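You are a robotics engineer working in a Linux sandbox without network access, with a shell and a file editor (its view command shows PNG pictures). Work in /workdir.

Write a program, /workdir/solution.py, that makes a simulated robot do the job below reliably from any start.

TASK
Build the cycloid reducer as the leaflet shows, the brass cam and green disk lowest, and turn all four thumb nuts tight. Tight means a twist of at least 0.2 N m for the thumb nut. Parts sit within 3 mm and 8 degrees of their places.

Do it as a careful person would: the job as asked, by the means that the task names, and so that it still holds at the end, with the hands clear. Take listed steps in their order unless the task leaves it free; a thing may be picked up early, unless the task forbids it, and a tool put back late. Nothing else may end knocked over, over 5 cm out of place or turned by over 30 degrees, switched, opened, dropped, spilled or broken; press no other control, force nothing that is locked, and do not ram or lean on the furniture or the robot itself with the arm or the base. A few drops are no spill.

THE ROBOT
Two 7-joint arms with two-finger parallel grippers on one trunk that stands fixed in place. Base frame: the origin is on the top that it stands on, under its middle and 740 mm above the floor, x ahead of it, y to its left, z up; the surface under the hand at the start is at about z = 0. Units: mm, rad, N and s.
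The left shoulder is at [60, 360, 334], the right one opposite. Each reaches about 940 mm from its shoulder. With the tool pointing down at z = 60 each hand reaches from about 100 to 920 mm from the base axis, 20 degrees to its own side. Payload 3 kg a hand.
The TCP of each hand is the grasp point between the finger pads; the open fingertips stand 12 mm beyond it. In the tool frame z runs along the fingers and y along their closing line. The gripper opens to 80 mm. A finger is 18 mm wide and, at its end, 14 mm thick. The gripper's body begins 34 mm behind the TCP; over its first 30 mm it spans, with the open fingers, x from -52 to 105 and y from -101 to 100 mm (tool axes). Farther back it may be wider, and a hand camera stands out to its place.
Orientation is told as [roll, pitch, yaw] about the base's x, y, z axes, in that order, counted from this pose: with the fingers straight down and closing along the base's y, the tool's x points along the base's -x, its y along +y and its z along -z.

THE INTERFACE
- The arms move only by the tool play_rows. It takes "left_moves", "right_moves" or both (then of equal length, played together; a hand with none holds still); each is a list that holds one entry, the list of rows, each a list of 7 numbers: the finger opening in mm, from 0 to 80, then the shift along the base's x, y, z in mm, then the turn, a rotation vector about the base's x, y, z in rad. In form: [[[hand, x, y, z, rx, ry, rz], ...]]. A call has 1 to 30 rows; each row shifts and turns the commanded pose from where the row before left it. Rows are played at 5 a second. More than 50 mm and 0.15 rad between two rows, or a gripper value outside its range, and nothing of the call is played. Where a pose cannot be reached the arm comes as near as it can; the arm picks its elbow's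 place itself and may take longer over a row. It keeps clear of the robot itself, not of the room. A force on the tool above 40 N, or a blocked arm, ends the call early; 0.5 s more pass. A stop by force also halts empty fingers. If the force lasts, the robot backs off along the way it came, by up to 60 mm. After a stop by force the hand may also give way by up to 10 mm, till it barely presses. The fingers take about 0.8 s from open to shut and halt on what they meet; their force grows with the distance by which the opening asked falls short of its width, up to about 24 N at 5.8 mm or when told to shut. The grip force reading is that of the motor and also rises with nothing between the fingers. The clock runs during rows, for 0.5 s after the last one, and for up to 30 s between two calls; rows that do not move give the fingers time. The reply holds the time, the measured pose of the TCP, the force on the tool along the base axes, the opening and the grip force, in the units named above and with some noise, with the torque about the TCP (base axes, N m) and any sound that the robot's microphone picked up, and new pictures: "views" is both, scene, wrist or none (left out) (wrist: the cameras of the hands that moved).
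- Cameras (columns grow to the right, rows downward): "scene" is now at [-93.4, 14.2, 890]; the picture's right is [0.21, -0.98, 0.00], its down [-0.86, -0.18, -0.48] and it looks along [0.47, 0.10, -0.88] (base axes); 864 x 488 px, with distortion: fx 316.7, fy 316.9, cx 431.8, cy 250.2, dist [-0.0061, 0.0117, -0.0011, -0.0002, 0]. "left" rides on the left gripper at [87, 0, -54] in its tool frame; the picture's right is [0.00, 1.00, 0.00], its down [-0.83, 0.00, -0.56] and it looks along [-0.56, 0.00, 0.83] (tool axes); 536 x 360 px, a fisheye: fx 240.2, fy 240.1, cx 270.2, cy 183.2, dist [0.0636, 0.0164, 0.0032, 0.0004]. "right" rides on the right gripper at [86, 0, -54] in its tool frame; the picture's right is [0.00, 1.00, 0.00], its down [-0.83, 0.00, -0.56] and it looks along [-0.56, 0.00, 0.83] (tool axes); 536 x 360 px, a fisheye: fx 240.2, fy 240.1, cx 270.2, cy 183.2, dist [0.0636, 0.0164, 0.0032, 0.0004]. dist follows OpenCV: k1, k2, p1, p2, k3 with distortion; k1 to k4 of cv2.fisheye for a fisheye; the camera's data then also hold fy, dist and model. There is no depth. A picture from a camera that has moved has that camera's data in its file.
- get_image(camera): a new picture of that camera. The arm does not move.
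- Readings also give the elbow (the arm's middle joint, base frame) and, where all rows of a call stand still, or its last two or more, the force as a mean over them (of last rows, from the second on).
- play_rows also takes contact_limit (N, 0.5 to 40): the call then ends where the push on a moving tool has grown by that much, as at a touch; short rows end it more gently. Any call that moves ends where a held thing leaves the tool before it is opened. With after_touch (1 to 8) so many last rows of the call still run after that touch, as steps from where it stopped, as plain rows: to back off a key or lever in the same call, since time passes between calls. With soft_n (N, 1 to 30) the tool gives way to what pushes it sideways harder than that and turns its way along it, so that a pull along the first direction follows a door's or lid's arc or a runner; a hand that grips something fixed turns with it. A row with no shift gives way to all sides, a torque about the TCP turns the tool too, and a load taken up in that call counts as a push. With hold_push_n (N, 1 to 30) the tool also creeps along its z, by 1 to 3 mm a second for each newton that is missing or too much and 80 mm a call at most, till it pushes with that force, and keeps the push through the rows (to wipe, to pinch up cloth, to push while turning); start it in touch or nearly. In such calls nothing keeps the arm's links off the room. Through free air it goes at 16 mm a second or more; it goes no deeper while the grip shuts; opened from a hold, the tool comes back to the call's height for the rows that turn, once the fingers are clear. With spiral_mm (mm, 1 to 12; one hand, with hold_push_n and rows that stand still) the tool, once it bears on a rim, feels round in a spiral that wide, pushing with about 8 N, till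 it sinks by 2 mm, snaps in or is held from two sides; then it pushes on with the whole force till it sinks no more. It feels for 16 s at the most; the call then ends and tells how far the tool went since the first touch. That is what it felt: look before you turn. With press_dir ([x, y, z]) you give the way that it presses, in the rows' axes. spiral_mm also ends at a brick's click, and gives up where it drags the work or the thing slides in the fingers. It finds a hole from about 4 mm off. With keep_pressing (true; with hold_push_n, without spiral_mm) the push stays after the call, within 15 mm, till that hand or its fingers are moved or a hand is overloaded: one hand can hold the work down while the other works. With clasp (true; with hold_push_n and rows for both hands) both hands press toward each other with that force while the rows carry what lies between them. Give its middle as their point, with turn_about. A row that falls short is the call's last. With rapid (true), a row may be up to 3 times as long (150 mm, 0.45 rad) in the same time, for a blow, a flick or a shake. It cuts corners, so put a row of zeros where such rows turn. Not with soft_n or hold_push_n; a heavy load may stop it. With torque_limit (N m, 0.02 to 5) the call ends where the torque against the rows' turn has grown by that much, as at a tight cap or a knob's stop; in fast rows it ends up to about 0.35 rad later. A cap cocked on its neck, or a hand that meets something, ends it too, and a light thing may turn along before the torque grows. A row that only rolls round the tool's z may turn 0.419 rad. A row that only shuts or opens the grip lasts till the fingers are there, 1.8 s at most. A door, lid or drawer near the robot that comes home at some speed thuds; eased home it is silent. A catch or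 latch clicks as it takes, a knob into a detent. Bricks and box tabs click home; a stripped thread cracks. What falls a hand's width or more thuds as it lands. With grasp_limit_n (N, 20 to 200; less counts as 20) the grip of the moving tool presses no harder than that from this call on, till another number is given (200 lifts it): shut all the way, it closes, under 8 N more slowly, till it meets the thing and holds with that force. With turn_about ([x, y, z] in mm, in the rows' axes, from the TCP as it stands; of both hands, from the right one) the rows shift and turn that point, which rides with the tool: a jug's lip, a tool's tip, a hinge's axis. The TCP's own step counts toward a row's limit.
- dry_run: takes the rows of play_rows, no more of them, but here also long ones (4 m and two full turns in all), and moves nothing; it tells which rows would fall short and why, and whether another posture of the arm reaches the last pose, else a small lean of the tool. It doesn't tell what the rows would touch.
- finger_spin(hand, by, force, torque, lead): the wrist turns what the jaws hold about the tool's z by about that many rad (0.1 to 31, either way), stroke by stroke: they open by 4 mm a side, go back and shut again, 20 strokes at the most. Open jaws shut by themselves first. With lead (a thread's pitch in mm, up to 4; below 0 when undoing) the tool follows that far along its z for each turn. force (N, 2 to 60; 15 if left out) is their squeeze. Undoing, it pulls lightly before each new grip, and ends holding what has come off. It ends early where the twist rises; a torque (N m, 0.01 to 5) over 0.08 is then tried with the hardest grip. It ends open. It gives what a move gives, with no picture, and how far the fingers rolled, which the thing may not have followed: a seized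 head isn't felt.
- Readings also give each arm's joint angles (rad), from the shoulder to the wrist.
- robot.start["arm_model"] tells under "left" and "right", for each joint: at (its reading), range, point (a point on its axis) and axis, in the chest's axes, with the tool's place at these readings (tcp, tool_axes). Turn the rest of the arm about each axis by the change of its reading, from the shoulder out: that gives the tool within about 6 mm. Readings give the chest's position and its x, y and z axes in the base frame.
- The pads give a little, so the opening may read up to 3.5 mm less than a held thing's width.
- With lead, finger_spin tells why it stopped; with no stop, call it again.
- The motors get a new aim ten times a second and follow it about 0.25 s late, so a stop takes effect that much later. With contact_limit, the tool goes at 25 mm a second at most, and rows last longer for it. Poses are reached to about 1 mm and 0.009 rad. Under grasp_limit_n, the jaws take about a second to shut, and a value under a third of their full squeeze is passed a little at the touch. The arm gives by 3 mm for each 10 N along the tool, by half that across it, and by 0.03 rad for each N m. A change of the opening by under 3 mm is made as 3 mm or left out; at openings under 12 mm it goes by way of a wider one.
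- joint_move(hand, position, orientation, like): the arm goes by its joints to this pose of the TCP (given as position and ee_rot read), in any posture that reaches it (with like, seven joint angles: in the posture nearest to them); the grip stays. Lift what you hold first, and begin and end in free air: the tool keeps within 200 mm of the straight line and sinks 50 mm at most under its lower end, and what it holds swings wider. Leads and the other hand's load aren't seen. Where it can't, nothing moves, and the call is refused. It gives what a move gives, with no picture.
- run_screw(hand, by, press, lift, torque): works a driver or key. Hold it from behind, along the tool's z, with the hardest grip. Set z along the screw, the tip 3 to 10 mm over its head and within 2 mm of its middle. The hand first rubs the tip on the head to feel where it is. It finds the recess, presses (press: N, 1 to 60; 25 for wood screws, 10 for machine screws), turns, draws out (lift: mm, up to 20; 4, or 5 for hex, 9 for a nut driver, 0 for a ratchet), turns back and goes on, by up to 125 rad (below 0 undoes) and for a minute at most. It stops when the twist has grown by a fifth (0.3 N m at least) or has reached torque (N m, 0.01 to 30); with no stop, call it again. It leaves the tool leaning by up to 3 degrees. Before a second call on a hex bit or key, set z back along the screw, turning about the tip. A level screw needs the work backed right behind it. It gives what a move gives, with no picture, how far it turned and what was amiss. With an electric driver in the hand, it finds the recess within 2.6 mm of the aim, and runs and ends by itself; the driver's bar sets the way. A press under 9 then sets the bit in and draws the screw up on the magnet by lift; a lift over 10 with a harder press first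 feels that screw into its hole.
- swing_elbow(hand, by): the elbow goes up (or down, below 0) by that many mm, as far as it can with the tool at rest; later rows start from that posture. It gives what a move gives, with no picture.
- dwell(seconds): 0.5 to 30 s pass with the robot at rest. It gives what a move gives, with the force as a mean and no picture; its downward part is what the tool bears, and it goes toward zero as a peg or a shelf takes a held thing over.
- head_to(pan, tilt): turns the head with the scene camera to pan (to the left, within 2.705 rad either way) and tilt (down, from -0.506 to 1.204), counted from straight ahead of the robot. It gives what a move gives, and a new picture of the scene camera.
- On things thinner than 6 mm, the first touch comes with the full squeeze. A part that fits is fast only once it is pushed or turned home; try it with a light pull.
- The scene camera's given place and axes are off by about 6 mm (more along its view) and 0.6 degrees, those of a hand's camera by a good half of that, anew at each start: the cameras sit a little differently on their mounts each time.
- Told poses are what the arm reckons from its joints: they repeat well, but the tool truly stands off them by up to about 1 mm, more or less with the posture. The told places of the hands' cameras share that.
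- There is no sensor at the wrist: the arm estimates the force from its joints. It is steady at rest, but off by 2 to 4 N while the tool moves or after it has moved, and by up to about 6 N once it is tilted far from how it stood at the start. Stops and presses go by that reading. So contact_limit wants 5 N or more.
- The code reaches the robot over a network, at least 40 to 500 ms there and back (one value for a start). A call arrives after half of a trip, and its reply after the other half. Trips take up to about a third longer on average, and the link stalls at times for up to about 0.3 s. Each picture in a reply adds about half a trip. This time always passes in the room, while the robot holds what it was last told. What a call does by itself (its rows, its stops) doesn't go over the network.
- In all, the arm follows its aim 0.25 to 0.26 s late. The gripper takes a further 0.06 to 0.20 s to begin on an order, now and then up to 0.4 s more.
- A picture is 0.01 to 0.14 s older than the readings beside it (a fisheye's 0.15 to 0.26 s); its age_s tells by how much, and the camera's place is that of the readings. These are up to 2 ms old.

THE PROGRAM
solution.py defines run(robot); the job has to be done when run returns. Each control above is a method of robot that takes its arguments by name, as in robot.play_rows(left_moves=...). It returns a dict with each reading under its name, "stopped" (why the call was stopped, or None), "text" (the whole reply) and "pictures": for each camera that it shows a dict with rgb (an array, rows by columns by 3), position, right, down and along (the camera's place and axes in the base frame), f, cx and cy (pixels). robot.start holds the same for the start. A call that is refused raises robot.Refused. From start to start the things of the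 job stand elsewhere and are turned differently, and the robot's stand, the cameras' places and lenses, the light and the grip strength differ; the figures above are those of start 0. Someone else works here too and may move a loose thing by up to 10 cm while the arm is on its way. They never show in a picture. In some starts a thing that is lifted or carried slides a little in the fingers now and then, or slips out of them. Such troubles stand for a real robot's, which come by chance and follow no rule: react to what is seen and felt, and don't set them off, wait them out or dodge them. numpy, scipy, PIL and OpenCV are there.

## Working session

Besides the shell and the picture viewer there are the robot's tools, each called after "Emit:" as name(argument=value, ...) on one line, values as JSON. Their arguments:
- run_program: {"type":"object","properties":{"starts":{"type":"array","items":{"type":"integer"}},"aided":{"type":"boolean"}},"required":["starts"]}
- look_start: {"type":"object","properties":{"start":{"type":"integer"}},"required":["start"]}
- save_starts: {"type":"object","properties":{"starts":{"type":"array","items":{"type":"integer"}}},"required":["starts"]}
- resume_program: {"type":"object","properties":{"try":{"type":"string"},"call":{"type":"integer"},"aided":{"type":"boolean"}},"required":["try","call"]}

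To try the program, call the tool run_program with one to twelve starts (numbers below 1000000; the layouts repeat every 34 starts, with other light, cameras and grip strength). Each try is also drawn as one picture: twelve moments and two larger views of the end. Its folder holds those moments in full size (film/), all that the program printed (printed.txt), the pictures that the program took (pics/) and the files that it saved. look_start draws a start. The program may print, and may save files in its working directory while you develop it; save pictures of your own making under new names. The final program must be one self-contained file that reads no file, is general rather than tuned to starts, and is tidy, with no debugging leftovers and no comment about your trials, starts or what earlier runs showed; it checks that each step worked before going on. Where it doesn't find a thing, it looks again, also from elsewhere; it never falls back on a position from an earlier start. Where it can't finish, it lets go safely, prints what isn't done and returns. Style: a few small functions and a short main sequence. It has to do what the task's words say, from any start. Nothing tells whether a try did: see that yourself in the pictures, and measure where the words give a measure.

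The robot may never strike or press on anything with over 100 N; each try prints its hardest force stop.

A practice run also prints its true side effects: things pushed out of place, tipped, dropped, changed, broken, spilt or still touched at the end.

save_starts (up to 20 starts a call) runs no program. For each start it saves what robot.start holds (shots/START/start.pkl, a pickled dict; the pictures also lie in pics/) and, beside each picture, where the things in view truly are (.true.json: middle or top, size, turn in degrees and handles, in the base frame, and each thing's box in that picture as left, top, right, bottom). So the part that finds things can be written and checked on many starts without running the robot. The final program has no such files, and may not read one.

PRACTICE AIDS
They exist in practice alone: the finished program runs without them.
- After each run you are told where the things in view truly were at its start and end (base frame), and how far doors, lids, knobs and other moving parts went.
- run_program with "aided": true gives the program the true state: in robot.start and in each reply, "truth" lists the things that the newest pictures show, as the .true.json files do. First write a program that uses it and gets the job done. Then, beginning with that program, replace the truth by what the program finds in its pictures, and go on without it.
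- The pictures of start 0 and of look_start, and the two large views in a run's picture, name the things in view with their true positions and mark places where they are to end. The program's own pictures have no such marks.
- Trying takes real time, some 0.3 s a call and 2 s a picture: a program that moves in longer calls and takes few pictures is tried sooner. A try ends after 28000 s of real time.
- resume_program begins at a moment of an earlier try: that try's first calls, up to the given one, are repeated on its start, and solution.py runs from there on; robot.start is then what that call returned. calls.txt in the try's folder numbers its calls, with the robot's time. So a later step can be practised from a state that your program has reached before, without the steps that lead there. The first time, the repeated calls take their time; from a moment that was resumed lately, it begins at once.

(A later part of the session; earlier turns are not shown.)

```bash
cd /workdir/dev; sed -n 1,330p p5_bench.py
```

```text
# ---------------------------------------------------------------- the bench and what lies on it

FURNITURE = Counter(["leaflet", "rack"])
TILTS = {"flange": (0.2, 1.4, 2.1, pi), "roller": (0.2, 1.2, 1.5)}  # at which they are likely to come to rest after a fall
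PARTS = Counter(sorted(ORDER, key=lambda part: -SHAPES[part].radius))


class Bench:
    """The two hands and all that is known about the things round them."""

    def __init__(self, robot):
        self.hands = [Hand(robot, side) for side in ("left", "right")]
        self.fixed = [Thing("mast", pose())] + [Thing("arm", pose(*hand.shoulder)) for hand in self.hands]
        self.loose, self.built, self.base, self.walls = [], [], None, (np.inf, -np.inf)
        self.tried, self.refused = [], []  # ways that went wrong, and ways that the arms can't follow
        self.unfound = Counter()

    def things(self, but=None):
        return [thing for thing in self.fixed + self.loose + self.built if thing is not but]

    def room(self, but=None):
        return Room(self.things(but) + [Thing("leeway", pose(*hand.shoulder)) for hand in self.hands], self.walls)

    def admits(self, thing):
        return not any(other.clashes(thing) for other in self.things())

    def missing(self):
        loads = [hand.load for hand in self.hands if hand.load]
        return FURNITURE + PARTS - Counter(thing.part for thing in self.things() + loads)

    def park(self, hand):
        """Takes the hand home; tells whether it was away."""
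        if norm(step_between(hand.goal, hand.home)) < 5:
            return False
        with suppress(Failed):
            self.follow(hand, self.way_to(hand, hand.home) or [])
        self.straighten(hand)
        if norm(step_between(hand.goal, hand.home)) > 5 or hand.askew > 100:
            hand.unwind()
        return True

    def straighten(self, hand):
        if self.room().is_free(hand, hand.goal):
            hand.straighten()

    def way_to(self, hand, goal):
        self.straighten(hand)
        return self.room().route(hand, goal)

    def follow(self, hand, route):
        """Moves along the route; next to the wall in short stages, so that the elbow can't wander into it."""
        stage = 6 if hand.shoulder[1] - self.walls[1] < 300 else 99
        for first in range(0, len(route), stage):
            if first:
                self.straighten(hand)
            hand.move(*route[first:first + stage], pace=49)

    def route(self, hand, goal, *then):
        """A route to the goal, if the arm can follow it and go on through `then`. Parks the other arm first."""
        self.park(self.hands[hand is self.hands[0]])
        route = self.way_to(hand, goal)
        return route if route and hand.reaches([*route, *then]) else None

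    def travel(self, hand, goal):
        route = self.route(hand, goal)
        if not route:
            raise Failed(f"the {hand.side} hand has no way to its place")
        self.follow(hand, route)
        error = step_between(goal, hand.tool)[:3]  # up to 0.6 mm of it is friction, the rest is in the commanded pose
        hand.goal = pose(*error * max(0.25, 1 - 0.6 / (norm(error) + 0.01))) @ goal

    def look_at(self, hands, target, distance, twist):
        """A view of the target point, if one of the hands can get there."""
        room, options = self.room(), []
        for hand, lean in product(hands, (0, 0.2, -0.2, 0.4, 0.6)):
            tool = viewpoint(hand, target, distance, twist, lean)
            options.append((room.strain(hand, tool, hand_boxes(80, 0)) + 3 * abs(lean) + hand.goal[2, 3] / 100, hand, tool))
        for cost, hand, tool in sorted(options, key=lambda option: option[0]):
            if cost < np.inf:
                with suppress(Failed):
                    self.travel(hand, tool)
                    hand.aim = 80
                    return [hand.look()]
        return []

    def confirm(self, thing, views, least=0.4):
        """Tells whether the views show the thing about where it is believed to be, and corrects its pose."""
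        shape, others = thing.shape, self.things(thing)
        guesses = nearby(thing.pose, 4, 1, 4 / shape.radius * bool(shape.period), 1.5 / shape.radius)
        spread = (5, 5, 0.05, 0.001, 0.001, 0.1 if shape.period else 0.001) if thing.flat else FREE
        T, match = fit(shape, best_pose(shape, guesses, views, others), views, spread, others, (3, 2, 1.5, 1.5))
        if match > least:
            thing.pose = T
        return match > least

    def notice(self, views):
        """Corrects the poses of the loose things that the views show well, and finds those that were moved."""
        for thing in list(self.loose):
            clear = [view for view in views if norm(view.pose[:3, 3] - thing.pose[:3, 3]) < 280
                     and view.share(thing, self.things(thing)) > 0.8]
            if clear and not self.confirm(thing, clear, 0.3):
                self.loose.remove(thing)
        self.discover(views, FURNITURE, self.fixed, 3)
        self.discover(views, PARTS, self.loose, 1.5)

    def discover(self, views, parts, known, cell):
        """Adds those of the parts to `known` that are missing and show in the views."""
        chart = Chart(views, self.things(), cell)
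        for floor, part in product((0, 8, PLATE_TOP), parts):
            kinds = [kind for kind in PAINTS if kind.endswith(part) and self.missing()[part]]
            sightings = [(score, Thing(kind, raised(T, floor + 8.5))) for kind in kinds
                         for score, T in chart.likely(SHAPES[kind], PAINTS[kind], floor) if score > 0.5]
            for score, thing in sorted(sightings, key=lambda sighting: -sighting[0]):
                larger = [other for other in self.things() if other.shape.radius > min(thing.shape.radius, 60)]
                thing.pose[2, 3] = max(other.floor(thing.pose) for other in larger)
                if (self.missing()[part] and abs(thing.pose[2, 3] - floor) < 9 and apart(thing.pose, self.base) < 750
                        and self.admits(thing)):
                    clear = [view for view in views if thing.shape.radius > 30 or not self.misleads(view, thing)]
                    if (clear and self.confirm(thing, best_views(clear, thing, self.things()), max(0.3, 1.02 - score))
                            and self.admits(thing)):
                        known.append(thing)

    def misleads(self, view, thing):
        """Tells whether the thing would be largely hidden in the view, or show just where a known part does."""
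        top = thing.pose[:3, 3] + (0, 0, thing.shape.face.top)
        return view.share(thing, self.things()) < 0.55 or any(view.off_sight(top, other) < min(other.shape.radius + 2, 30)
                                                              for other in self.loose + self.built)

    def search(self, part):
        """Looks for things that have gone missing, first below the hand that worked last, then all over the table."""
        if not any(thing.part == part for thing in self.loose):
            del self.unfound[part]
        last = min((hand.goal[:3, 3] for hand in self.hands), key=lambda place: place[2]) * (1, 1, 0)
        spots = grid((30, 200, 360, 500), self.base[1, 3] + np.linspace(-540, 540, 7), [0])
        traces, hunted = [], []
        for spot in [last, *sorted(spots, key=lambda spot: norm(spot - last))]:
            views = []
            for twist in (0.8, -0.8):
                for view in self.look_at(self.hands, spot, 280, twist) if self.missing() - self.unfound else []:
                    self.notice([view])
                    views.append(view)
            if views and self.missing()[part]:
                traces += self.traces(part, views)
                self.hunt(part, self.strays(part, views) + traces * (spot is last), hunted, 3)
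        self.hunt(part, traces, hunted, 6)
        self.unfound = self.missing()

    def strays(self, part, views):
        """Scores and points at which something unknown of about the part's size stands out from the table."""
        shape, found = SHAPES[part], []
        for view in views:
            chart, z = Chart([view], [], 2), shape.height / 2 + 4
            patches, count = label(maximum_filter(~painted(chart.plane(z)[0], TABLE), 3))
            for i, j in (np.nonzero(patches == k + 1) for k in range(count)):
                spot, size = np.array([chart.xs[i].mean(), chart.ys[j].mean(), z]), np.sqrt(len(i)) / shape.radius
                if (0.5 < size < 2.5 and view.shows(spot[None], self.things())[0]
                        and not any(other.floor(pose(*spot)) for other in self.fixed)
                        and all(view.off_sight(spot, other) > other.shape.radius for other in self.loose)):
                    found.append((2, spot))
        return found

    def traces(self, part, views):
        """Scores and points at which something of the part's colour and roughly its outline shows, and nothing known."""
        chart, known = Chart(views, self.things(), 2), cKDTree(Room(self.things(), self.walls).points)
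        sightings = [(score, T[:3, 3] + (0, 0, floor + SHAPES[kind].height / 2))
                     for kind, floor in product(PAINTS, (5, 85, 105)) if kind.endswith(part)
                     for score, T in chart.likely(SHAPES[kind], PAINTS[kind], floor, 0.4)]
        return [(score, spot) for score, spot in sightings if norm(spot[:2] - self.base[:2, 3]) < (750 if spot[2] < 80 else 100)
                and spot[0] < self.walls[0] - 30 and known.query(spot)[0] > 3]

    def hunt(self, part, traces, hunted, count):
        """Looks closely at so many of the likeliest new traces, as the part may lie tilted or overturned."""
        limit = len(hunted) + count
        for _, spot in sorted(traces, key=lambda trace: -trace[0]):
            if self.missing()[part] and len(hunted) < limit and all(norm(spot - other) > 30 for other in hunted):
                hunted.append(spot)
                views = [view for twist in (-1.3, 0, 1.3) for view in self.look_at(self.hands, spot, 200, twist)]
                if len(views) > 1:
                    self.recognise(part, spot, views)

    def recognise(self, part, spot, views):
        """Adds the part to the loose things if the views show it near the spot, however it may lie."""
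        T, match = max((tilted_pose(part, spot, tilt, views, self.things()) for tilt in TILTS.get(part, (0.1, 0.5, 1.0, 1.5))),
                       key=lambda found: found[1])
        thing = Thing(part, T)
        if match > 0.5 and self.admits(thing) and max(view.share(thing, self.things()) for view in views) > 0.5:
            self.loose.append(thing)


# The left hand's places for a first look round (x, y, yaw, pitch); the right hand's mirror them.
OUTLOOKS = [(440, 400, 1.0, 0.1), (400, 400, 1.57, 0.15), (315, 360, 0, 0.59), (215, 40, -1.25, 0.59),
            (440, 110, 0, 0.4), (440, 360, 0, 0.35)]


def look_round(bench, height):
    views = []
    for hand, (x, y, yaw, pitch) in product(bench.hands, OUTLOOKS):
        side = np.sign(hand.shoulder[1])
        with suppress(Failed):
            bench.travel(hand, above(hand, pose(x, side * y, 0, side * yaw, pitch) @ DOWN, height))
            views.append(hand.look())
    return views


def measure_base(bench, guess):
    """Goes round the base with each hand, which also calibrates its camera; gives the views."""
    bench.fixed.append(Thing("base", guess))
    try:
        rounds = [sum((bench.look_at([hand], guess[:3, 3] + (0, 0, 85), 165, twist) for twist in (-1.8, -0.6, 0.6, 1.8)), [])
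                  for hand in bench.hands[::-1]]
        A, B = (calibrate(hand, views, guess) for hand, views in zip(bench.hands[::-1], rounds))
    finally:
        bench.fixed.pop()
    bench.base = best_of(SHAFT, BASE.equivalents(A @ motion(step_of(inv(A) @ B) / 2)), sum(rounds, []))
    bench.fixed.append(Thing("base", bench.base))
    return sum(rounds, [])


def survey(bench):
    """Finds the walls, the base and all that lies on the table."""
    views = []
    for height in (205, 250, 300):
        views += look_round(bench, height)
        chart = Chart(views, bench.things(), 3)
        far_edge, right_edge = chart.table_edges()
        bench.walls = far_edge + 30, right_edge - 100
        for _, guess in chart.likely(BASE, GREY)[:1]:
            with suppress(Failed):
                return bench.notice(views + measure_base(bench, guess))
    raise Stuck("the base was not found")


# ---------------------------------------------------------------- choosing how to take and place a part

Way = namedtuple("Way", "cost hand path pose")  # path: the poses of the tool; pose: that of the part at its end
Plan = namedtuple("Plan", "cost picks ends")
NEIGHBOURHOOD = 130  # things this near to a part may be in the hand's way


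def by_cost(ways):
    return sorted(ways, key=lambda way: way.cost)


def count_alike(way, others):
    return sum(other.hand is way.hand and norm(step_between(way.path[-1], other.path[-1]) * (1, 1, 1, 60, 60, 60)) < 12
               for other in others)


def untried(bench, ways):
    """The possible ways by their cost, which grows if they were tried before."""
    ways = [(way, count_alike(way, bench.tried)) for way in ways if way.cost < np.inf]
    return by_cost(way._replace(cost=way.cost + 10 * goes) for way, goes in ways if goes < 2)


def ways_to(bench, room, hand, held, poses, boxes, rise, back=0):
    """The hand's ways of coming from above and behind to one of the poses of a part that is `held` in the tool frame."""
    costs = [(room.strain(hand, T @ inv(held), boxes, rise), T @ inv(held), T) for T in poses]
    return untried(bench, [Way(cost, hand, [above(hand, tool, rise, back), raised(tool, rise), tool], T)
                           for cost, tool, T in costs if cost < np.inf])


def free_seats(bench, part):
    """All the poses in which one more part of this kind would be on its seat."""
    taken = [thing.pose for thing in bench.built if thing.part == part]
    places = [bench.base @ place for place in SEATS[part].places]
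    return [T for place in places if all(apart(place, other) > 10 for other in taken) for T in SHAPES[part].equivalents(place)]


def seatings(bench, part, room, hand, held):
    """The ways of bringing a held part to one of its free seats."""
    seat, pitches, (pitch, roll) = SEATS[part], GRIPS[part][0].pitches, np.arcsin(inv(held)[2, :2])
    if not min(pitches) - 0.12 < pitch < max(pitches) + 0.12 or abs(roll) > 0.12 or held[2, 2] > 0:
        return []
    poses = [raised(T, seat.drop) for T in free_seats(bench, part)]
    return ways_to(bench, room, hand, held, poses, hand_boxes(seat.opening), seat.free + 12 - seat.drop)


def plans_for(bench, thing, grip, purpose=None):
    """Plans for taking a thing with a grip; only those for which purpose(room, hand, held) gives ways to go on, if given."""
    room, boxes, plans = bench.room(thing), hand_boxes(grip.opening, grip.width), []
    for hand, site, pitch in product(bench.hands, grip.sites, grip.pitches):
        held = pose(y=grip.drag) @ hold(thing.kind, site, pitch, grip.depth)
        picks = ways_to(bench, room, hand, held, thing.shape.equivalents(thing.pose), boxes, 10, FAR)
        ends = purpose(room, hand, held @ thing.shape.turn) if picks and purpose else []
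        if ends or picks and not purpose:
            cost = 6 * abs(pitch) + hand.goal[2, 3] / 400 + sum(way.cost for way in picks[:1] + ends[:1])
            plans.append(Plan(cost, picks, ends))
    return by_cost(plans)


def choose(bench, ways):
    """The first of the ways that the robot finds itself able to follow."""
    for way in ways:
        if not count_alike(way, bench.refused):
            if bench.route(way.hand, *way.path):
                return way
            bench.refused.append(way)
    return None


def sweeps(bench, thing, cover):
    """Paths of the cover on which one of its long arms would rake the thing to a roomier place, each with a cost."""
    others = [other for other in bench.things(thing) if other is not cover]
    tree, found = cKDTree(np.vstack([other.points for other in others])), []

    def roominess(shift):
        spot = thing.middle + shift
        return min(190, *(norm(spot[:2] - hand.shoulder) for hand in bench.hands)) + min(30, tree.query(spot)[0])

    for yaw, length in product(np.arange(0, 2 * pi, 0.15), (50, 80, 110)):
        frame = pose(*thing.middle[:2], thing.points[:, 2].min() + 3, yaw)
        shift, behind = length * frame[:3, 1], apply(inv(frame), thing.points)[:, 1].min() - 13
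        if roominess(shift) > roominess(0) + 8 and not any(other.clashes(Thing(thing.kind, pose(*share * shift) @ thing.pose))
                                                           for other in others for share in np.linspace(0.2, 1, 5)):
            for side, tilt in product((0, pi), (0.05, 0.2, 0.35)):
                start = frame @ pose(y=behind, yaw=side) @ pose(14, pitch=tilt) @ pose(-88.8, yaw=pi / 4)
                away, end = pose(*unit(start[:3, 3] - thing.middle) * (40, 40, 0) + (0, 0, 70)), pose(*shift) @ start
                path = [away @ start, raised(start, 30), start, end, raised(end, 30), away @ end]
                if all(tree.query(apply(A, cover.shape.surface) + share * (B - A)[:3, 3])[0].min() > 4.5
                       for A, B in zip(path, path[1:]) for share in np.linspace(0, 1, 6)):
                    found.append((3 * tilt - roominess(shift) / 5, path))
    return sorted(found, key=lambda sweep: sweep[0])[:60]


def rakings(bench, paths, room, hand, held):
    """The ways of taking the held cover along one of the paths."""
    ways = []
    for (cost, path), turn in product(paths, SHAPES["cover"].equivalents(np.eye(4))):
```

```bash
cd /workdir/dev; sed -n 330,662p p5_bench.py
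```

```text
    for (cost, path), turn in product(paths, SHAPES["cover"].equivalents(np.eye(4))):
        tools = [T @ turn @ inv(held) for T in path]
        ways.append(Way(cost + sum(room.strain(hand, tool, hand_boxes(17)) for tool in tools[2:4]), hand, tools, path[2]))
    return untried(bench, ways)


def resting(load):
    """The pose, in the tool frame, of the spot below the load as it is set down: upright if possible, else on its side."""
    leans = [T for T in (pose(pitch=pitch) @ DOWN for pitch in np.arange(-0.6, 1.1, 0.01))
             if (extent(hand_boxes(0), T)[0][:, 2] - apply(T, load.points)[:, 2].min() > [1] * 6 + [6] * 5).all()]
    lean = max(leans or [DOWN], key=lambda T: (T @ load.pose)[2, 2])
    if (lean @ load.pose)[2, 2] < cos(0.55 * np.arctan(2 * load.shape.radius / load.shape.height)):
        lean = min(leans or [DOWN], key=lambda T: abs((T @ load.pose)[2, 2]) + 0.1 * abs(T[0, 2]))
    T = lean @ load.pose
    yaw = yaw_of(T) if abs(T[2, 2]) > 0.5 else np.arctan2(T[1, 2], T[0, 2])
    return inv(lean) @ pose(*apply(lean, load.middle)[:2], apply(lean, load.points)[:, 2].min(), yaw)


def free_spots(bench, radius, shunned):
    """Roomy places on the table, well apart; first those that both arms reach with ease, last those near `shunned`."""
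    spots = grid(np.arange(200, 521, 20), bench.base[1, 3] + np.arange(-400, 401, 20))
    space = cKDTree(bench.room().points[:, :2]).query(spots)[0] - radius
    reach = np.array([norm(spots - hand.shoulder, axis=1) for hand in bench.hands])
    cost = np.maximum(0, np.maximum(350 - reach, reach - 600)).sum(0) / 10 - np.minimum(space, 50)
    cost += sum(100 * (norm(spots - thing.middle[:2], axis=1) < radius + NEIGHBOURHOOD) for thing in shunned)
    chosen = []
    for k in np.argsort(cost):
        if space[k] > 10 and all(norm(spots[k] - spot) > 70 for spot in chosen):
            chosen.append(spots[k])
    return chosen[:12]


# ---------------------------------------------------------------- the steps

def take(bench, thing, grip, purpose=None):
    """Takes the thing with the grip if there is a plan for it; gives the hand that did."""
    for plan in plans_for(bench, thing, grip, purpose):
        pick = choose(bench, plan.picks)
        if pick and (not purpose or choose(bench, plan.ends)):
            bench.tried.append(pick)
            thing.pose = pick.pose
            grasp(bench, pick.hand, thing, grip, inv(pick.path[-1]) @ pick.pose)
            return pick.hand
    return None


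def fetch(bench, part):
    """Takes a part of this kind, if it can in a way that suits its seat, else in any way, else one that is in the way."""
    wanted = sorted((thing for thing in bench.loose if thing.part == part),
                    key=lambda thing: (thing.flat, thing.kind == part, apart(thing.pose, bench.base)))
    if not wanted:
        raise Stuck(f"the {part} was not found")
    gaps = {thing: apart(thing.pose, wanted[0].pose) - thing.shape.radius for thing in bench.loose if thing.part != part}
    around_it = sorted((thing for thing in gaps if gaps[thing] < NEIGHBOURHOOD), key=gaps.get)
    for thing, grip, purpose in ([(thing, GRIPS[thing.kind][0], partial(seatings, bench, part)) for thing in wanted]
                                 + [(thing, grip, None) for thing in wanted + around_it for grip in GRIPS[thing.kind]]):
        if hand := take(bench, thing, grip, purpose):
            return hand
    if any([bench.park(hand) for hand in bench.hands]):
        raise Failed(f"the {part} cannot be reached from here")
    for thing, cover in product(wanted, [thing for thing in bench.loose if thing.part == "cover" != part]):
        if hand := rake(bench, thing, cover):
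            return hand
    raise Stuck(f"the {part} cannot be reached")


def rake(bench, thing, cover):
    """Rakes a thing out of a corner with the cover if there is a plan for it; gives the hand that holds the cover."""
    for twist in (0.8, -0.8):
        for view in bench.look_at(bench.hands, thing.middle, 200, twist):
            bench.notice([view])
    if thing not in bench.loose:
        raise Failed(f"the {thing.kind} is not where it was")
    purpose = partial(rakings, bench, sweeps(bench, thing, cover))
    hand = take(bench, cover, GRIPS["cover"][0], purpose)
    if way := hand and choose(bench, purpose(bench.room(), hand, hand.load.pose)):
        bench.tried.append(way)
        bench.travel(hand, way.path[0])
        if all(hand.feel_to(tool, 8, 20) or hand.feel_to(tool, 8, 20) for tool in way.path[1:4]):
            thing.pose = pose(*step_between(*way.path[2:4])[:3]) @ thing.pose
        hand.move(raised(hand.goal, 30), pose(*step_between(*way.path[3::2])[:3]) @ hand.goal, pace=10)
    return hand


def close_in(bench, hand, thing, grip, held):
    """Brings the open jaws round the thing, looking at it twice on the way; tells whether nothing was in their way."""
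    hand.aim = grip.opening
    bench.travel(hand, above(hand, thing.pose @ inv(held), 10, FAR))
    far = hand.look()
    bench.notice([far])
    if thing not in bench.loose or bench.room(thing).clearance(hand, thing.pose @ inv(held), hand_boxes(hand.aim)) < -1:
        raise Failed(f"the {thing.kind} is not quite where it was")
    if not hand.feel_to(above(hand, thing.pose @ inv(held), 10, NEAR), 12, 12):
        return False
    views = [view for view in (hand.look(), far) if view.share(thing, bench.things(thing)) > 0.3]
    if views and not (bench.confirm(thing, views[:1]) and bench.confirm(thing, views)):
        bench.loose.remove(thing)
        raise Failed(f"the {thing.kind} is gone")
    tool = thing.pose @ inv(held)
    hand.move(above(hand, tool, 10, NEAR - 10), pace=12)
    return hand.feel_to(raised(tool, 10), 12, 10) and hand.feel_to(tool, 12, 10)


def grasp(bench, hand, thing, grip, held):
    """Grips the thing and lifts it off."""
    if close_in(bench, hand, thing, grip, held):
        hand.grip(0)
    if not abs(hand.width - grip.width + 0.7) < 2.5:
        hand.grip(grip.opening)
        hand.move(above(hand, hand.goal, 5, NEAR), pace=12)
        raise Failed(f"the {thing.kind} was missed")
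    bench.loose.remove(thing)
    hand.load, hand.load_views = Thing(thing.part, pose(y=-grip.drag) @ inv(hand.tool) @ thing.pose @ thing.shape.turn), []
    hand.move(raised(hand.goal, 10), above(hand, hand.goal, 10, NEAR), pace=12)
    inspect(hand)


def inspect(hand):
    """Looks how the load sits in the fingers; gives the view and how far that is from what was believed, if it shows."""
    load, view = hand.load, hand.look()
    shape, views = load.shape, [view.in_hand()]
    spread = 1, 1, 0.5, 0.02, 0.02, 1.5 / shape.radius if shape.period else 0.001
    T, match = fit(shape, load.pose, views, spread)
    if match < 0.75:
        shifts = np.linspace(-10, 10, 21)
        slides = [pose(x, 0, z, pitch=pitch) @ T for x, z, pitch in grid(shifts, shifts, np.linspace(-0.35, 0.35, 15))]
        slid, slid_match = fit(shape, best_pose(shape, slides, views, blur=1.5), views, spread)
        if slid_match > max(match + 0.1, 0.6):
            T, match, hand.load_views = slid, slid_match, []
    if load.part in KEYED:
        hand.load_views += views
        turned = best_of(shape, [T @ pose(yaw=yaw) for yaw in shape.turns(1.2 / shape.radius)], hand.load_views)
        T = fit(shape, turned if abs(yaw_of(inv(T) @ turned)) > 4 / shape.radius else T, views, spread)[0]
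    change, load.pose = step_of(inv(load.pose) @ T), T
    return view, norm(change * (1, 1, 1, 30, 30, 30)) if match > 0.35 else np.inf


def true_seat(bench, hand, view, place):
    """The seat as this view shows it: the arm's errors differ with its posture, and the flange has some play."""
    others = bench.built + [Thing(hand.load.kind, view.tool @ hand.load.pose)]
    base, match = fit(BASE, bench.base, [view], (2, 2, 2, 0.002, 0.002, 0.01), others)
    place = base @ inv(bench.base) @ place
    if hand.load.part == "bearing":
        flange = others.pop(-2)
        found, match = fit(flange.shape, base @ inv(bench.base) @ flange.pose, [view], (2, 2, 0.3, 0.002, 0.002, 0.001), others)
        place[:2, 3] = found[:2, 3] if match > 0.4 else place[:2, 3]
    return place


def insert(bench, hand):
    """Brings the load to a free seat and lets it go there; tells whether it went in."""
    seat = SEATS[hand.load.part]
    for _ in range(4):
        way = choose(bench, seatings(bench, hand.load.part, bench.room(), hand, hand.load.pose))
        if way is None:
            return False
        bench.tried.append(way)
        place = raised(way.pose, -seat.drop)
        bench.travel(hand, raised(place, seat.free + 12) @ inv(hand.load.pose))
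        view, change = inspect(hand)
        if change > 4:
            continue
        aim = true_seat(bench, hand, view, place)
        over, down = (raised(aim, height) @ inv(hand.load.pose) for height in (seat.free, seat.drop))
        hand.move(over, pace=6)
        if not hand.feel_to(down, 4, 8):
            hand.press_in(2)
        if hand.tool[2, 3] < down[2, 3] + 2.5:
            return check_seat(bench, hand, let_go(hand, seat.opening, hand.load.kind, place), aim)
        hand.move(raised(hand.goal, over[2, 3] - hand.goal[2, 3]), pace=10)
    return False


def let_go(hand, opening, kind, T):
    hand.load = None
    hand.grip(opening)
    hand.move(raised(hand.goal, 20), above(hand, hand.goal, 20, NEAR), pace=15)
    return Thing(kind, T)


def check_seat(bench, hand, thing, aim):
    """Looks, if need be from several sides, whether the thing sits right down on its seat; if not, it counts as loose."""
    views, others = [hand.look()], bench.things()
    for twists in ((), (1.2,), (-1.2,)):
        views += [view for twist in twists for view in bench.look_at([hand], aim[:3, 3], 160, twist)]
        T = best_of(thing.shape, [raised(aim, z) for z in range(0, SEATS[thing.part].free, 3)], views, others)
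        T, match = fit(thing.shape, T, views, (1, 1, 2, 0.02, 0.02, 0.03), others)
        if match > 0.4 and apart(aim, T) < 3 and abs(T[2, 3] - aim[2, 3]) < 3:
            bench.built.append(thing)
            return True
    if match > 0.7:
        bench.loose.append(Thing(thing.kind, T))
    else:
        bench.recognise(thing.kind, Thing(thing.kind, T).middle, views)
    raise Failed(f"the {thing.kind} is not on its seat")


def nudge(bench, disk, place):
    """Presses a disk that has caught on its cam level with the fingertips and rubs it in; tells whether it sank."""
    slope, opening, room = np.arctan2(*disk.pose[1::-1, 2]), GRIPS[disk.kind][0].opening, bench.room(disk)
    poses = [pose(*place[:3, 3], slope + turn) for turn in (pi / 2, -pi / 2)]
    ways = [way for hand in bench.hands
            for way in ways_to(bench, room, hand, pose(z=12 + LAYER) @ DOWN, poses, hand_boxes(opening), 30)]
    if (way := choose(bench, by_cost(ways))) is None:
        return False
    bench.tried.append(way)
    hand, way.hand.aim = way.hand, opening
    bench.travel(hand, way.path[0])
    if not hand.feel_to(way.path[-1], 4, 8):
        hand.press_in(4)
    bench.loose.remove(disk)
    return check_seat(bench, hand, let_go(hand, opening, disk.kind, place), place)


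def settle(bench, part):
    """Makes use of a part that has come down on a free seat, or nearly so; tells whether it now sits there."""
    for thing, place in product([thing for thing in bench.loose if thing.kind == part], free_seats(bench, part)):
        off = step_of(inv(place) @ thing.pose)
        if norm(off * (1, 1, 1, 30, 30, 15)) < 3:
            bench.loose.remove(thing)
            bench.built.append(Thing(part, place))
            return True
        if "disk" in part and norm(off[:2]) < 6 and off[2] < LAYER + 3 and abs(off[5]) < 0.2:
            return nudge(bench, thing, place)
    return False


def put_aside(bench, hand, shunned=()):
    """Sets the load down on a free spot, if possible so that it can be taken from there straight to its seat."""
    kind, held = hand.load.kind, resting(hand.load)
    room, opening, uprightness = bench.room(), hand.width + 11, (inv(held) @ hand.load.pose)[2, 2]
    kind = "lying roller" if kind == "roller" and abs(uprightness) < 0.5 else kind
    turned = [[pose(*spot, 0, yaw) for yaw in np.arange(0, 2 * pi, 0.3)]
              for spot in free_spots(bench, SHAPES[kind].radius, shunned)]
    ways = [way for poses in turned for way in ways_to(bench, room, hand, held, poses, hand_boxes(opening), 20)[:10:2]]
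    for purpose, way in product((partial(seatings, bench, hand.load.part), None), ways):
        if plans_for(bench, Thing(kind, way.pose), GRIPS[kind][0], purpose) and choose(bench, [way]):
            bench.tried.append(way)
            bench.travel(hand, way.path[1])
            hand.feel_to(raised(way.path[2], -1.5), 3, 7)
            if hand.tool[2, 3] > way.path[2][2, 3] + 15:
                raise Failed("the spot is not free")
            thing = let_go(hand, opening, kind, way.pose)
            return bench.loose.extend([thing] if uprightness > 0.99 else [])  # else it is looked for once it has settled
    raise Stuck(f"there is no room to set the {kind} down")


def install(bench, part):
    """Gets one more part of this kind onto its seat, or else one step nearer to it; tells which."""
    hand = next((hand for hand in bench.hands if hand.load), None)
    if hand is None:
        bench.search(part)
        if settle(bench, part):
            return True
        hand = fetch(bench, part)
    if hand.load.part == part and insert(bench, hand):
        return True
    put_aside(bench, hand, [thing for thing in bench.loose if thing.part == part != hand.load.part])
    return False


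def tighten(bench, nut):
    """Runs a nut some way down its stud; tells whether it is then felt to be tight and seen to be down."""
    opening, room = GRIPS["nut"][0].opening, bench.room(nut)
    held = hold("nut", pose(), 0, 8)
    strokes = {hand: [from_polar(hand, *polar(hand, nut.pose @ inv(held))[:3], twist) for twist in np.linspace(-0.3, -2.6, 9)]
               for hand in bench.hands}
    hand = min(strokes, key=lambda hand: sum(min(room.strain(hand, T, hand_boxes(opening)), 99) for T in strokes[hand]))
    hand.aim = opening
    bench.travel(hand, above(hand, strokes[hand][0], 35))
    bench.straighten(hand)
    locate_nut(bench, hand, nut)
    tool = pose(*nut.pose[:3, 3] - (strokes[hand][0] @ held)[:3, 3]) @ strokes[hand][0]
    hand.move(raised(tool, 22), pace=12)
    hand.feel_to(tool, 6, 10)
    angle = 2 * pi * (nut.pose[2, 3] - NUT_DOWN + 1.5) / NUT_PITCH
    tight = hand.spin(np.clip(angle, 6, 18), 1.25 * TIGHT) or hand.spin(0.5, 1.1 * TIGHT)
    if tight:
        hand.spin(0.5, 1.6 * TIGHT)
    hand.grip(opening)
    hand.move(raised(hand.goal, 20), above(hand, hand.goal, 45), pace=15)
    locate_nut(bench, hand, nut)
    return tight and nut.pose[2, 3] < NUT_DOWN + 2


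def locate_nut(bench, hand, nut):
    """Looks how far down its stud a nut is."""
    views, others = [hand.look()], bench.things(nut)
    poses = [raised(nut.pose, z - nut.pose[2, 3]) @ pose(yaw=yaw)
             for z in np.arange(NUT_DOWN - 1, NUT_START + 3, 0.75) for yaw in nut.shape.turns(0.1)]
    nut.pose, match = fit(nut.shape, best_pose(nut.shape, poses, views, others), views, (0.5, 0.5, 1, 0.001, 0.001, 0.1), others)


def persist(bench, step, what, goes):
    """Has so many goes at a step, each from what is then seen and felt; tells whether it was done."""
    bench.tried.clear()
    for _ in range(goes):
        bench.refused.clear()
        try:
            if step(bench, what):
                return True
        except Failed as mishap:
            print(f"Trying again: {mishap}.")
    return False


def withdraw(bench):
    """Sets down what is still held and takes both hands out of the way."""
    for hand in sorted(bench.hands, key=lambda hand: not hand.load):
        with suppress(Failed, Stuck):
            if hand.load:
                put_aside(bench, hand)
        with suppress(Failed):
            if hand.load:
                hand.feel_to(raised(hand.goal, -hand.goal[2, 3]), 6, 8)
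                let_go(hand, hand.width + 11, hand.load.kind, hand.tool @ hand.load.pose)
        with suppress(Failed):
            bench.park(hand)


def run(robot):
    bench = Bench(robot)
    try:
        survey(bench)
        for part in ORDER:
            if not persist(bench, install, part, 20):
                raise Stuck(f"the {part} did not go in")
        slack = [nut for nut in bench.built[-4:] if not persist(bench, tighten, nut, 8)]
        print(f"Not done: {len(slack)} of the nuts did not come tight." if slack else "The reducer is built and tight.")
    except Stuck as trouble:
        print(f"Not done: {trouble}. Still to fit: {', '.join(ORDER[len(bench.built):])}. No nut is tight yet.")
    finally:
        withdraw(bench)
```

```bash
cd /workdir/dev; mkdir -p old/v7; cp p[0-9]_*.py old/v7/; cat t_fl.py; echo ------; cat tumble.py; echo -----; cat off.py; echo ----; cat dbg.py; nproc; free -g
```

```text
exec(open('/workdir/dev/off.py').read())
def last_views(run,call,n=3):
    L=[int(l.split()[1]) for l in open(f'/workdir/runs/{run}/log.txt') if l.startswith('    pic ')]; k=L.index(call)
    B=view_at(run,call)[0]; return B,[view_at(run,c)[1] for c in L[k-n+1:k+1]]
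CASES=[('049_start19',106,(536,-76,29)),('049_start22',108,(466,-6,29)),('049_start23',109,(283,224,29)),('049_start26',112,(274,273,29)),('049_start26',243,(398,-18,29)),('049_start27',123,(322,272,29))]
if __name__=='__main__':
  rows=[]
  for run,call,mid in CASES[1:4]:
    B,V=last_views(run,call); B.loose=[t for t in B.loose if t.part!='flange']; sh=SHAPES['flange']
    T,m=tilted_pose('flange',np.array(mid,float),2.147,V,B.things())
    T2=best_of(sh,[T@pose(yaw=y) for y in sh.turns(.06)],V); T2,m2=fit(sh,T2,V,FREE)
    print(run,m,m2,Thing('flange',T).middle,Thing('flange',T2).middle,np.arccos(T[2,2]),np.arccos(T2[2,2]),step_of(inv(T)@T2),Thing('flange',T2).points[:,2].min())
    rows.append(np.hstack([zoom(v,sh,T2,62,2,dots=d,gain=1.8) for d in (0,1) for v in V]))
  cv2.imwrite('/workdir/pics/a.png',np.vstack(rows))
------


# ---- development only: tumbles parts on purpose, to practise finding and righting them
def tumble(bench,part,tilt,height,rng):
    thing=next(t for t in bench.loose if t.part==part); g=GRIPS[part][0]; bench.tried.clear(); bench.refused.clear()
    for p in (.9,.7,.5,.25,0):
        hand=take(bench,thing,g._replace(pitches=(p,),depth=min(g.depth,14)))
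        if hand: break
    else: log('    no grip for tumbling'); return
    for q in (p-tilt,p-tilt+.2,p-tilt+.4):
        turned=pose(pitch=q)@DOWN; low=apply(turned,hand.load.points)[:,2].min(); low=min(low-height,extent(hand_boxes(80),turned)[0][:,2].min()-8)
        room=bench.room(); tools=[pose(*s,-low,y)@turned for s in free_spots(bench,SHAPES[part].radius,())[:6] for y in np.arange(0,6.28,.3)]
        costs=[room.strain(hand,T,hand_boxes(80)) for T in tools]
        for k in np.argsort(costs)[:4]:
            if costs[k]<np.inf and bench.route(hand,raised(tools[k],40),tools[k]):
                bench.travel(hand,raised(tools[k],40)); hand.move(tools[k],pace=15); log(f'    DROP {part} tilt {p-q:.2f} at',tools[k][:3,3])
                hand.load=None; hand.grip(80); hand.move(raised(hand.goal,40),pace=15); return
    log('    no way to tumble'); put_aside(bench,hand)
def upright(bench,part):
    hand=next((h for h in bench.hands if h.load),None); log('  > upright',part,'call',_calls[0],_dump(bench))
    if hand is None:
        bench.search(part)
        if any(t.kind==part and t.flat for t in bench.loose): return True
        hand=fetch(bench,part)
    put_aside(bench,hand,[t for t in bench.loose if t.part==part!=hand.load.part]); return False
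_truth=[]
_look=Hand.look
def look(h):
    v=_look(h)
    for t in h.reading.get('truth') or []:
        if _truth and _truth[0] in t['name'] and (t['centre'],t.get('tilt'))!=_truth[1]:
            _truth[1]=(t['centre'],t.get('tilt')); log('    TRUTH',t['name'],t['centre'],'tilt',t.get('tilt'))
    return v
Hand.look=look
_off={'green disk':[2.0],'yellow disk':[2.5]}; _let_go=let_go
def let_go(hand,opening,kind,T):
    if _off.get(kind) and _who()=='insert':
        d=_off[kind].pop(); a=np.random.uniform(0,6.28); log('    OFFSET',d); hand.move(pose(d*cos(a),d*sin(a))@hand.goal,pace=3)
    return _let_go(hand,opening,kind,T)
def main(robot):
    rng=np.random.default_rng(int(abs(sum(robot.start['left_position'])+3*sum(robot.start['right_position']))*10))
    corner=norm(np.subtract(robot.start['left_position'],[484.8, 12.4, 398.4]))<2
    bench=Bench(robot); survey(bench)
    for part,tilt,height in [] if corner else [('flange',rng.uniform(1.0,1.5),rng.uniform(10,60)),('steel cam',1.55,3),('flange',rng.uniform(1.7,2.1),rng.uniform(40,120))]:
        try:
            _truth[:]=[part,None]
            tumble(bench,part,tilt,height,rng); print(part,'upright',persist(bench,upright,part,7))
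        except (Stuck,Failed,StopIteration) as e: print(part,'STUCK',repr(e))
        if any(h.load for h in bench.hands): withdraw(bench)
    _truth.clear()
    try:
        for part in ['roller']*8 if corner else ['roller']+ORDER[8:12]:
            if not persist(bench,install,part,20 if corner else 6): raise Stuck(f'the {part} did not go in')
        print('all in')
    except Stuck as e: print('STUCK',e)
    finally: withdraw(bench)
-----
# offline helpers: exec the library, rebuild Views from saved runs
import pickle,sys,glob,json,time
exec(''.join(open(f).read() for f in sorted(glob.glob('/workdir/dev/p[0-9]_*.py'))))
np.set_printoptions(precision=2,suppress=True,linewidth=170)
def loadpic(p):
    c=json.load(open(p.replace('.png','.json'))); c['rgb']=cv2.imread(p)[:,:,::-1].copy(); return c
class FakeRobot:
    def __init__(s,n): s.start=pickle.load(open(f'/workdir/shots/{n}/start.pkl','rb'))
def mkview(p,h,w=80):
    h.reading=dict(h.reading); h.reading[h.side+'_gripper_width']=w; return View(loadpic(p),h)
def overlay(v,items,k=3,box=None,gain=1.3,others=()):
    im=cv2.resize(np.clip((v.tones**2-8)*gain,0,255).astype('uint8'),None,fx=k,fy=k,interpolation=cv2.INTER_CUBIC)
    for shape,T in items:
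        P,_=v.edges(shape,T,others)
        for u in v.project(apply(T,P)): cv2.circle(im,tuple(np.round((u+.5)*k-.5).astype(int)),0 if k<4 else 1,(255,0,255),-1)
    if box: im=im[box[1]*k:box[3]*k,box[0]*k:box[2]*k]
    return np.ascontiguousarray(im[:,:,::-1])
def state(run):
    return eval([l for f in glob.glob(f'/workdir/runs/{run}*/**/*.txt',recursive=True) for l in open(f) if l.startswith('STATE')][-1][6:])
def strength(v,shape,T,others=()):
    P,t=v.edges(shape,T,others)
    uv,n=v.normals(P,t,T)
    c=norm(sample(v.tones,(uv+.6*n)[None])-sample(v.tones,(uv-.6*n)[None]),axis=-1)[0]
    return np.sqrt(c).mean()
def tune(make,x0,steps,cases,rounds=4):
    # cases: (view,T,spread,others); coordinate search on shape parameters, refitting poses
    x=np.array(x0,float); steps=np.array(steps,float); Ts=[c[1] for c in cases]
    f=lambda x:np.mean([strength(c[0],sh,T,c[3]) for sh in [make(*map(float,x))] for c,T in zip(cases,Ts)])
    for r in range(rounds):
        Ts=[fit(make(*map(float,x)),T,[c[0]],c[2],c[3],reaches=(2,1.5,1.5))[0] for c,T in zip(cases,Ts)]
        for i in range(len(x)):
            ds=np.linspace(-2,2,7)*steps[i]; vals=[f(x+np.eye(len(x))[i]*d) for d in ds]
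            x[i]+=ds[np.argmax(vals)]
        steps*=.6; print(x,round(max(vals),3))
    return x,Ts
def zoom(v,shape,T,half,k,others=(),dots=True,gain=1.3):
    u=v.project(apply(T,np.array([0,0,shape.height/2]))).astype(int); u=np.clip(u,half,np.array(v.tones.shape[1::-1])-half)
    return overlay(v,[(shape,T)] if dots else [],k,(u[0]-half,u[1]-half,u[0]+half,u[1]+half),gain,others)
def load_run(n,run='030'):
    d=glob.glob(f'/workdir/runs/{run}_start{n}')[0]; S=eval(open(d+'/state.txt').read()[6:]); r=FakeRobot(n%34)
    hands=[Hand(r,'left'),Hand(r,'right')]; views=[]
    for h,m,b in zip(hands,S['mount'],S['base']):
        h.mount,h.base=np.array(m),np.array(b)
        views.append([mkview(f,h) for f in sorted(glob.glob(f'{d}/pics/*_{h.side}.png')) if '/000_' not in f])
    return hands,views
def truths(n):
    out=[]
    for f in sorted(glob.glob(f'/workdir/shots/{n}/pics/*.true.json')):
        for t in json.load(open(f))['things']:
            if not any(t['centre']==o['centre'] for o in out): out.append(t)
    return out
L12=[1,18,2,3,6,7,10,13,14,20,24,33]
def load_bench(n):
    B=Bench(FakeRobot(n%34)); fx,lo,B.base,B.walls=pickle.load(open(f'/workdir/dev/bench/bench{n}.pkl','rb'))[:4]; B.fixed=[Thing(*x) for x in fx]; B.loose=[Thing(*x) for x in lo]
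    for h in B.hands: h.goal=h.home
    return B
def load_state(run,call=None):
    d=glob.glob(f'/workdir/runs/{run}')[0]; n=int(d.split('start')[-1])
    fs=sorted(glob.glob(d+'/state_*.pkl')); f=fs[0] if call is None else f'{d}/state_{call:04d}.pkl'
    fx,lo,base,walls,bu,H=pickle.load(open(f,'rb')); B=Bench(FakeRobot(n%34)); T=lambda ts:[Thing(*t) for t in ts]
    B.fixed,B.loose,B.built,B.base,B.walls=T(fx),T(lo),T(bu),base,walls
    for h,x in zip(B.hands,H): h.__dict__.update(x); h.load=h.load and Thing(*h.load)
    B.files=[f for f in sorted(glob.glob(d+'/pics/*.png')) if '/000_' not in f]
    B.view=lambda f,w=80:mkview(f if isinstance(f,str) else glob.glob(f'{d}/pics/{f:03d}_*.png')[0],B.hands['right' in (f if isinstance(f,str) else glob.glob(f'{d}/pics/{f:03d}_*.png')[0])],w)
    return B
def view_at(run,call):
    # the view of the program's call number, with the state of the step that it belongs to
    d=f'/workdir/runs/{run}'; st=max(int(f[-8:-4]) for f in glob.glob(d+'/state_*.pkl') if int(f[-8:-4])<call)
    B=load_state(run,st); L=[]; w={'l':80,'r':80}
    import re
    for l in open(d+'/log.txt'):
        m=re.search(r' ([lr]) \[.* w ([\d.]+) ',l)
        if m: w[m[1]]=float(m[2])
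        if l.startswith('    pic '): L.append((int(l.split()[1]),w[l.split()[2][0]]))
    k=[c for c,_ in L].index(call)
    return B,B.view(B.files[k],L[k][1])
----


# ---- development logging
import sys as _sys, time as _time
np.set_printoptions(precision=1,suppress=True,linewidth=200,sign=' ')
S6=np.array((1,1,1,57.3,57.3,57.3))
_log=open('log.txt','w'); _print=print; _calls=[0]
def log(*a): _print(*a,file=_log,flush=True)
def print(*a): log('!!',*a); _print(*a)
def _who(k=2): return _sys._getframe(k).f_code.co_name
def _name(shape): return next((k for k,s in SHAPES.items() if s is shape),'BASE' if shape is BASE else '?')
_fit=fit
def fit(shape,guess,views,*a,**k):
    T,m=_fit(shape,guess,views,*a,**k); w=_who()
    if w=='confirm': w+='<'+_who(3)
    if (w!='confirm<notice' or m<.55) and w not in ('calibrate','<genexpr>'): log(f'    fit {w} {_name(shape)} {m:.2f}',step_of(inv(guess)@T)*S6,'at',T[:3,3])
    return T,m
_best_of=best_of
def best_of(shape,poses,*a,**k):
    T=_best_of(shape,poses,*a,**k); log(f'    best_of {_who()} {_name(shape)} {[i for i,p in enumerate(poses) if p is T]}/{len(poses)}'); return T
_tilted=tilted_pose
def tilted_pose(kind,*a):
    T,m=_tilted(kind,*a); log(f'    tilted {kind} {m:.2f}',Thing(kind,T).middle,f'tilt {np.arccos(T[2,2]):.2f} call {_calls[0]}'); return T,m
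def _wrap(name,show=lambda *a:''):
    f=globals()[name]
    def g(*a,**k):
        log(f'  > {name}',show(*a,**k),f'call {_calls[0]}'); t=_time.process_time(); r=f(*a,**k)
        if _time.process_time()-t>25: log(f'  < {name} cpu {_time.process_time()-t:.0f}')
        return r
    globals()[name]=g
import pickle as _pk
def _dump(b):
    T=lambda ts:[(t.kind,t.pose) for t in ts]
    H=[{k:(T([v])[0] if k=='load' and v else v) for k,v in h.__dict__.items() if k not in ('robot','reading','load_views')} for h in b.hands]
    _pk.dump((T(b.fixed),T(b.loose),b.base,b.walls,T(b.built),H),open(f'state_{_calls[0]:04d}.pkl','wb')); return ''
def _restore(robot,data):
    fx,lo,base,walls,bu,H=_pk.loads(data); b=Bench.__new__(Bench); T=lambda ts:[Thing(*t) for t in ts]
    b.fixed,b.loose,b.built,b.base,b.walls,b.tried,b.refused,b.hands,b.unfound=T(fx),T(lo),T(bu),base,walls,[],[],[],Counter()
    r=robot.dwell(seconds=.5)
    for d in H:
        h=Hand.__new__(Hand); h.__dict__.update(d); h.robot,h.reading,h.load_views=robot,r,[]; h.load=h.load and Thing(*h.load); b.hands.append(h)
    return b
_wrap('install',lambda b,p:p.upper()+_dump(b)); _wrap('nudge',lambda b,d,p:str(step_of(inv(p)@d.pose)*S6)); _wrap('put_aside',lambda b,h,*a:f'tilt {np.arccos((inv(resting(h.load))@h.load.pose)[2,2]):.2f}'); _wrap('survey'); _wrap('tighten',lambda b,n,*a:str(n.pose[:3,3])+_dump(b))
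_wrap('grasp',lambda b,h,t,g,held:f'{h.side} {t.kind} {t.pose[:3,3]} tilt {np.arccos(min(1,t.pose[2,2])):.2f} grip {[i for i,x in enumerate(GRIPS[t.kind]) if x is g]} polar {polar(h,t.pose@inv(held))*(1,57.3,1,57.3,57.3,57.3)}')
def _state(h): return f"{h.side[0]} {np.array(h.read('position'))} F {np.array(h.read('contact_force'))} w {h.width} el {norm(h.read('elbow')-arm_line(h,h.tool)[0][-1]):.0f} {(h.reading['stopped'] or '')[-110:]}"
def _method(name,show):
    f=getattr(Hand,name)
    def g(h,*a,**k):
        try: r=f(h,*a,**k)
        except Failed: log(f'    {name} FAILED <{_who()}',_state(h),h.read('joint angles')); raise
        s=show(h,r,*a,**k)
        if s is not None: log(f'    {name}',s,_state(h))
        return r
    setattr(Hand,name,g)
_method('feel_to',lambda h,r,g,*a:step_between(g,h.tool)*S6); _method('press_in',lambda *a:''); _method('grip',lambda h,r,w:None if w else '')
_method('spin',lambda h,r,*a:f"{a} rolled {h.reading['fingers rolled']} twist {polar(h,h.tool)[3]:.2f}"); _method('move',lambda *a,**k:None)
_method('reaches',lambda h,r,p:None if r else f'NO {_who(4)} {p[-1][:3,3]} '+h.robot.last_dry[h.robot.last_dry.find('fall short'):][:120])
class _Robot:
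    def __init__(s,r): s._r=r; s.start=r.start; s.Refused=r.Refused
    def __getattr__(s,n):
        def g(**k):
            _calls[0]+=1
            try: r=getattr(s._r,n)(**k)
            except s.Refused as e: log('    REFUSED',n,str(e)[:150]); raise
            if n=='swing_elbow': log('    swing',k['hand'],r[k['hand']+'_joint angles'],r['stopped'])
            if n=='dry_run': s.last_dry=r['text']
            if 'passed its limit' in (r.get('stopped') or ''): log('    FORCE',n,_who(2),_who(3),_who(4),_who(5),r['stopped'][:90])
            if n=='joint_move': log('    joint_move',k['hand'],r[k['hand']+'_joint angles'],r['stopped'])
            if 'sound' in r or 'thud' in r.get('text','') or 'crack' in r.get('text',''): log('    SOUND',r.get('sound'))
            for c in r.get('pictures',{}): log(f'    pic {_calls[0]} {c}')
            return r
        return g
_run=run
def run(robot):
    import traceback
    try: globals().get('main',_run)(_Robot(robot))
    except Exception: print(traceback.format_exc())
    _print('calls',_calls[0],'cpu',round(_time.process_time()))
def _resume(robot):
    bench=_restore(robot,STATE); globals()['Bench']=lambda r:bench; globals()['survey']=lambda b:None
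    rest=ORDER[len(bench.built):]; _all=list(ORDER)
    class _O(list):
        def __iter__(s): return iter(rest)
    globals()['ORDER']=_O(_all); _run(robot)
2
               total        used        free      shared  buff/cache   available
Mem:               3           0           3           0           0           3
Swap:              0           0           0
```

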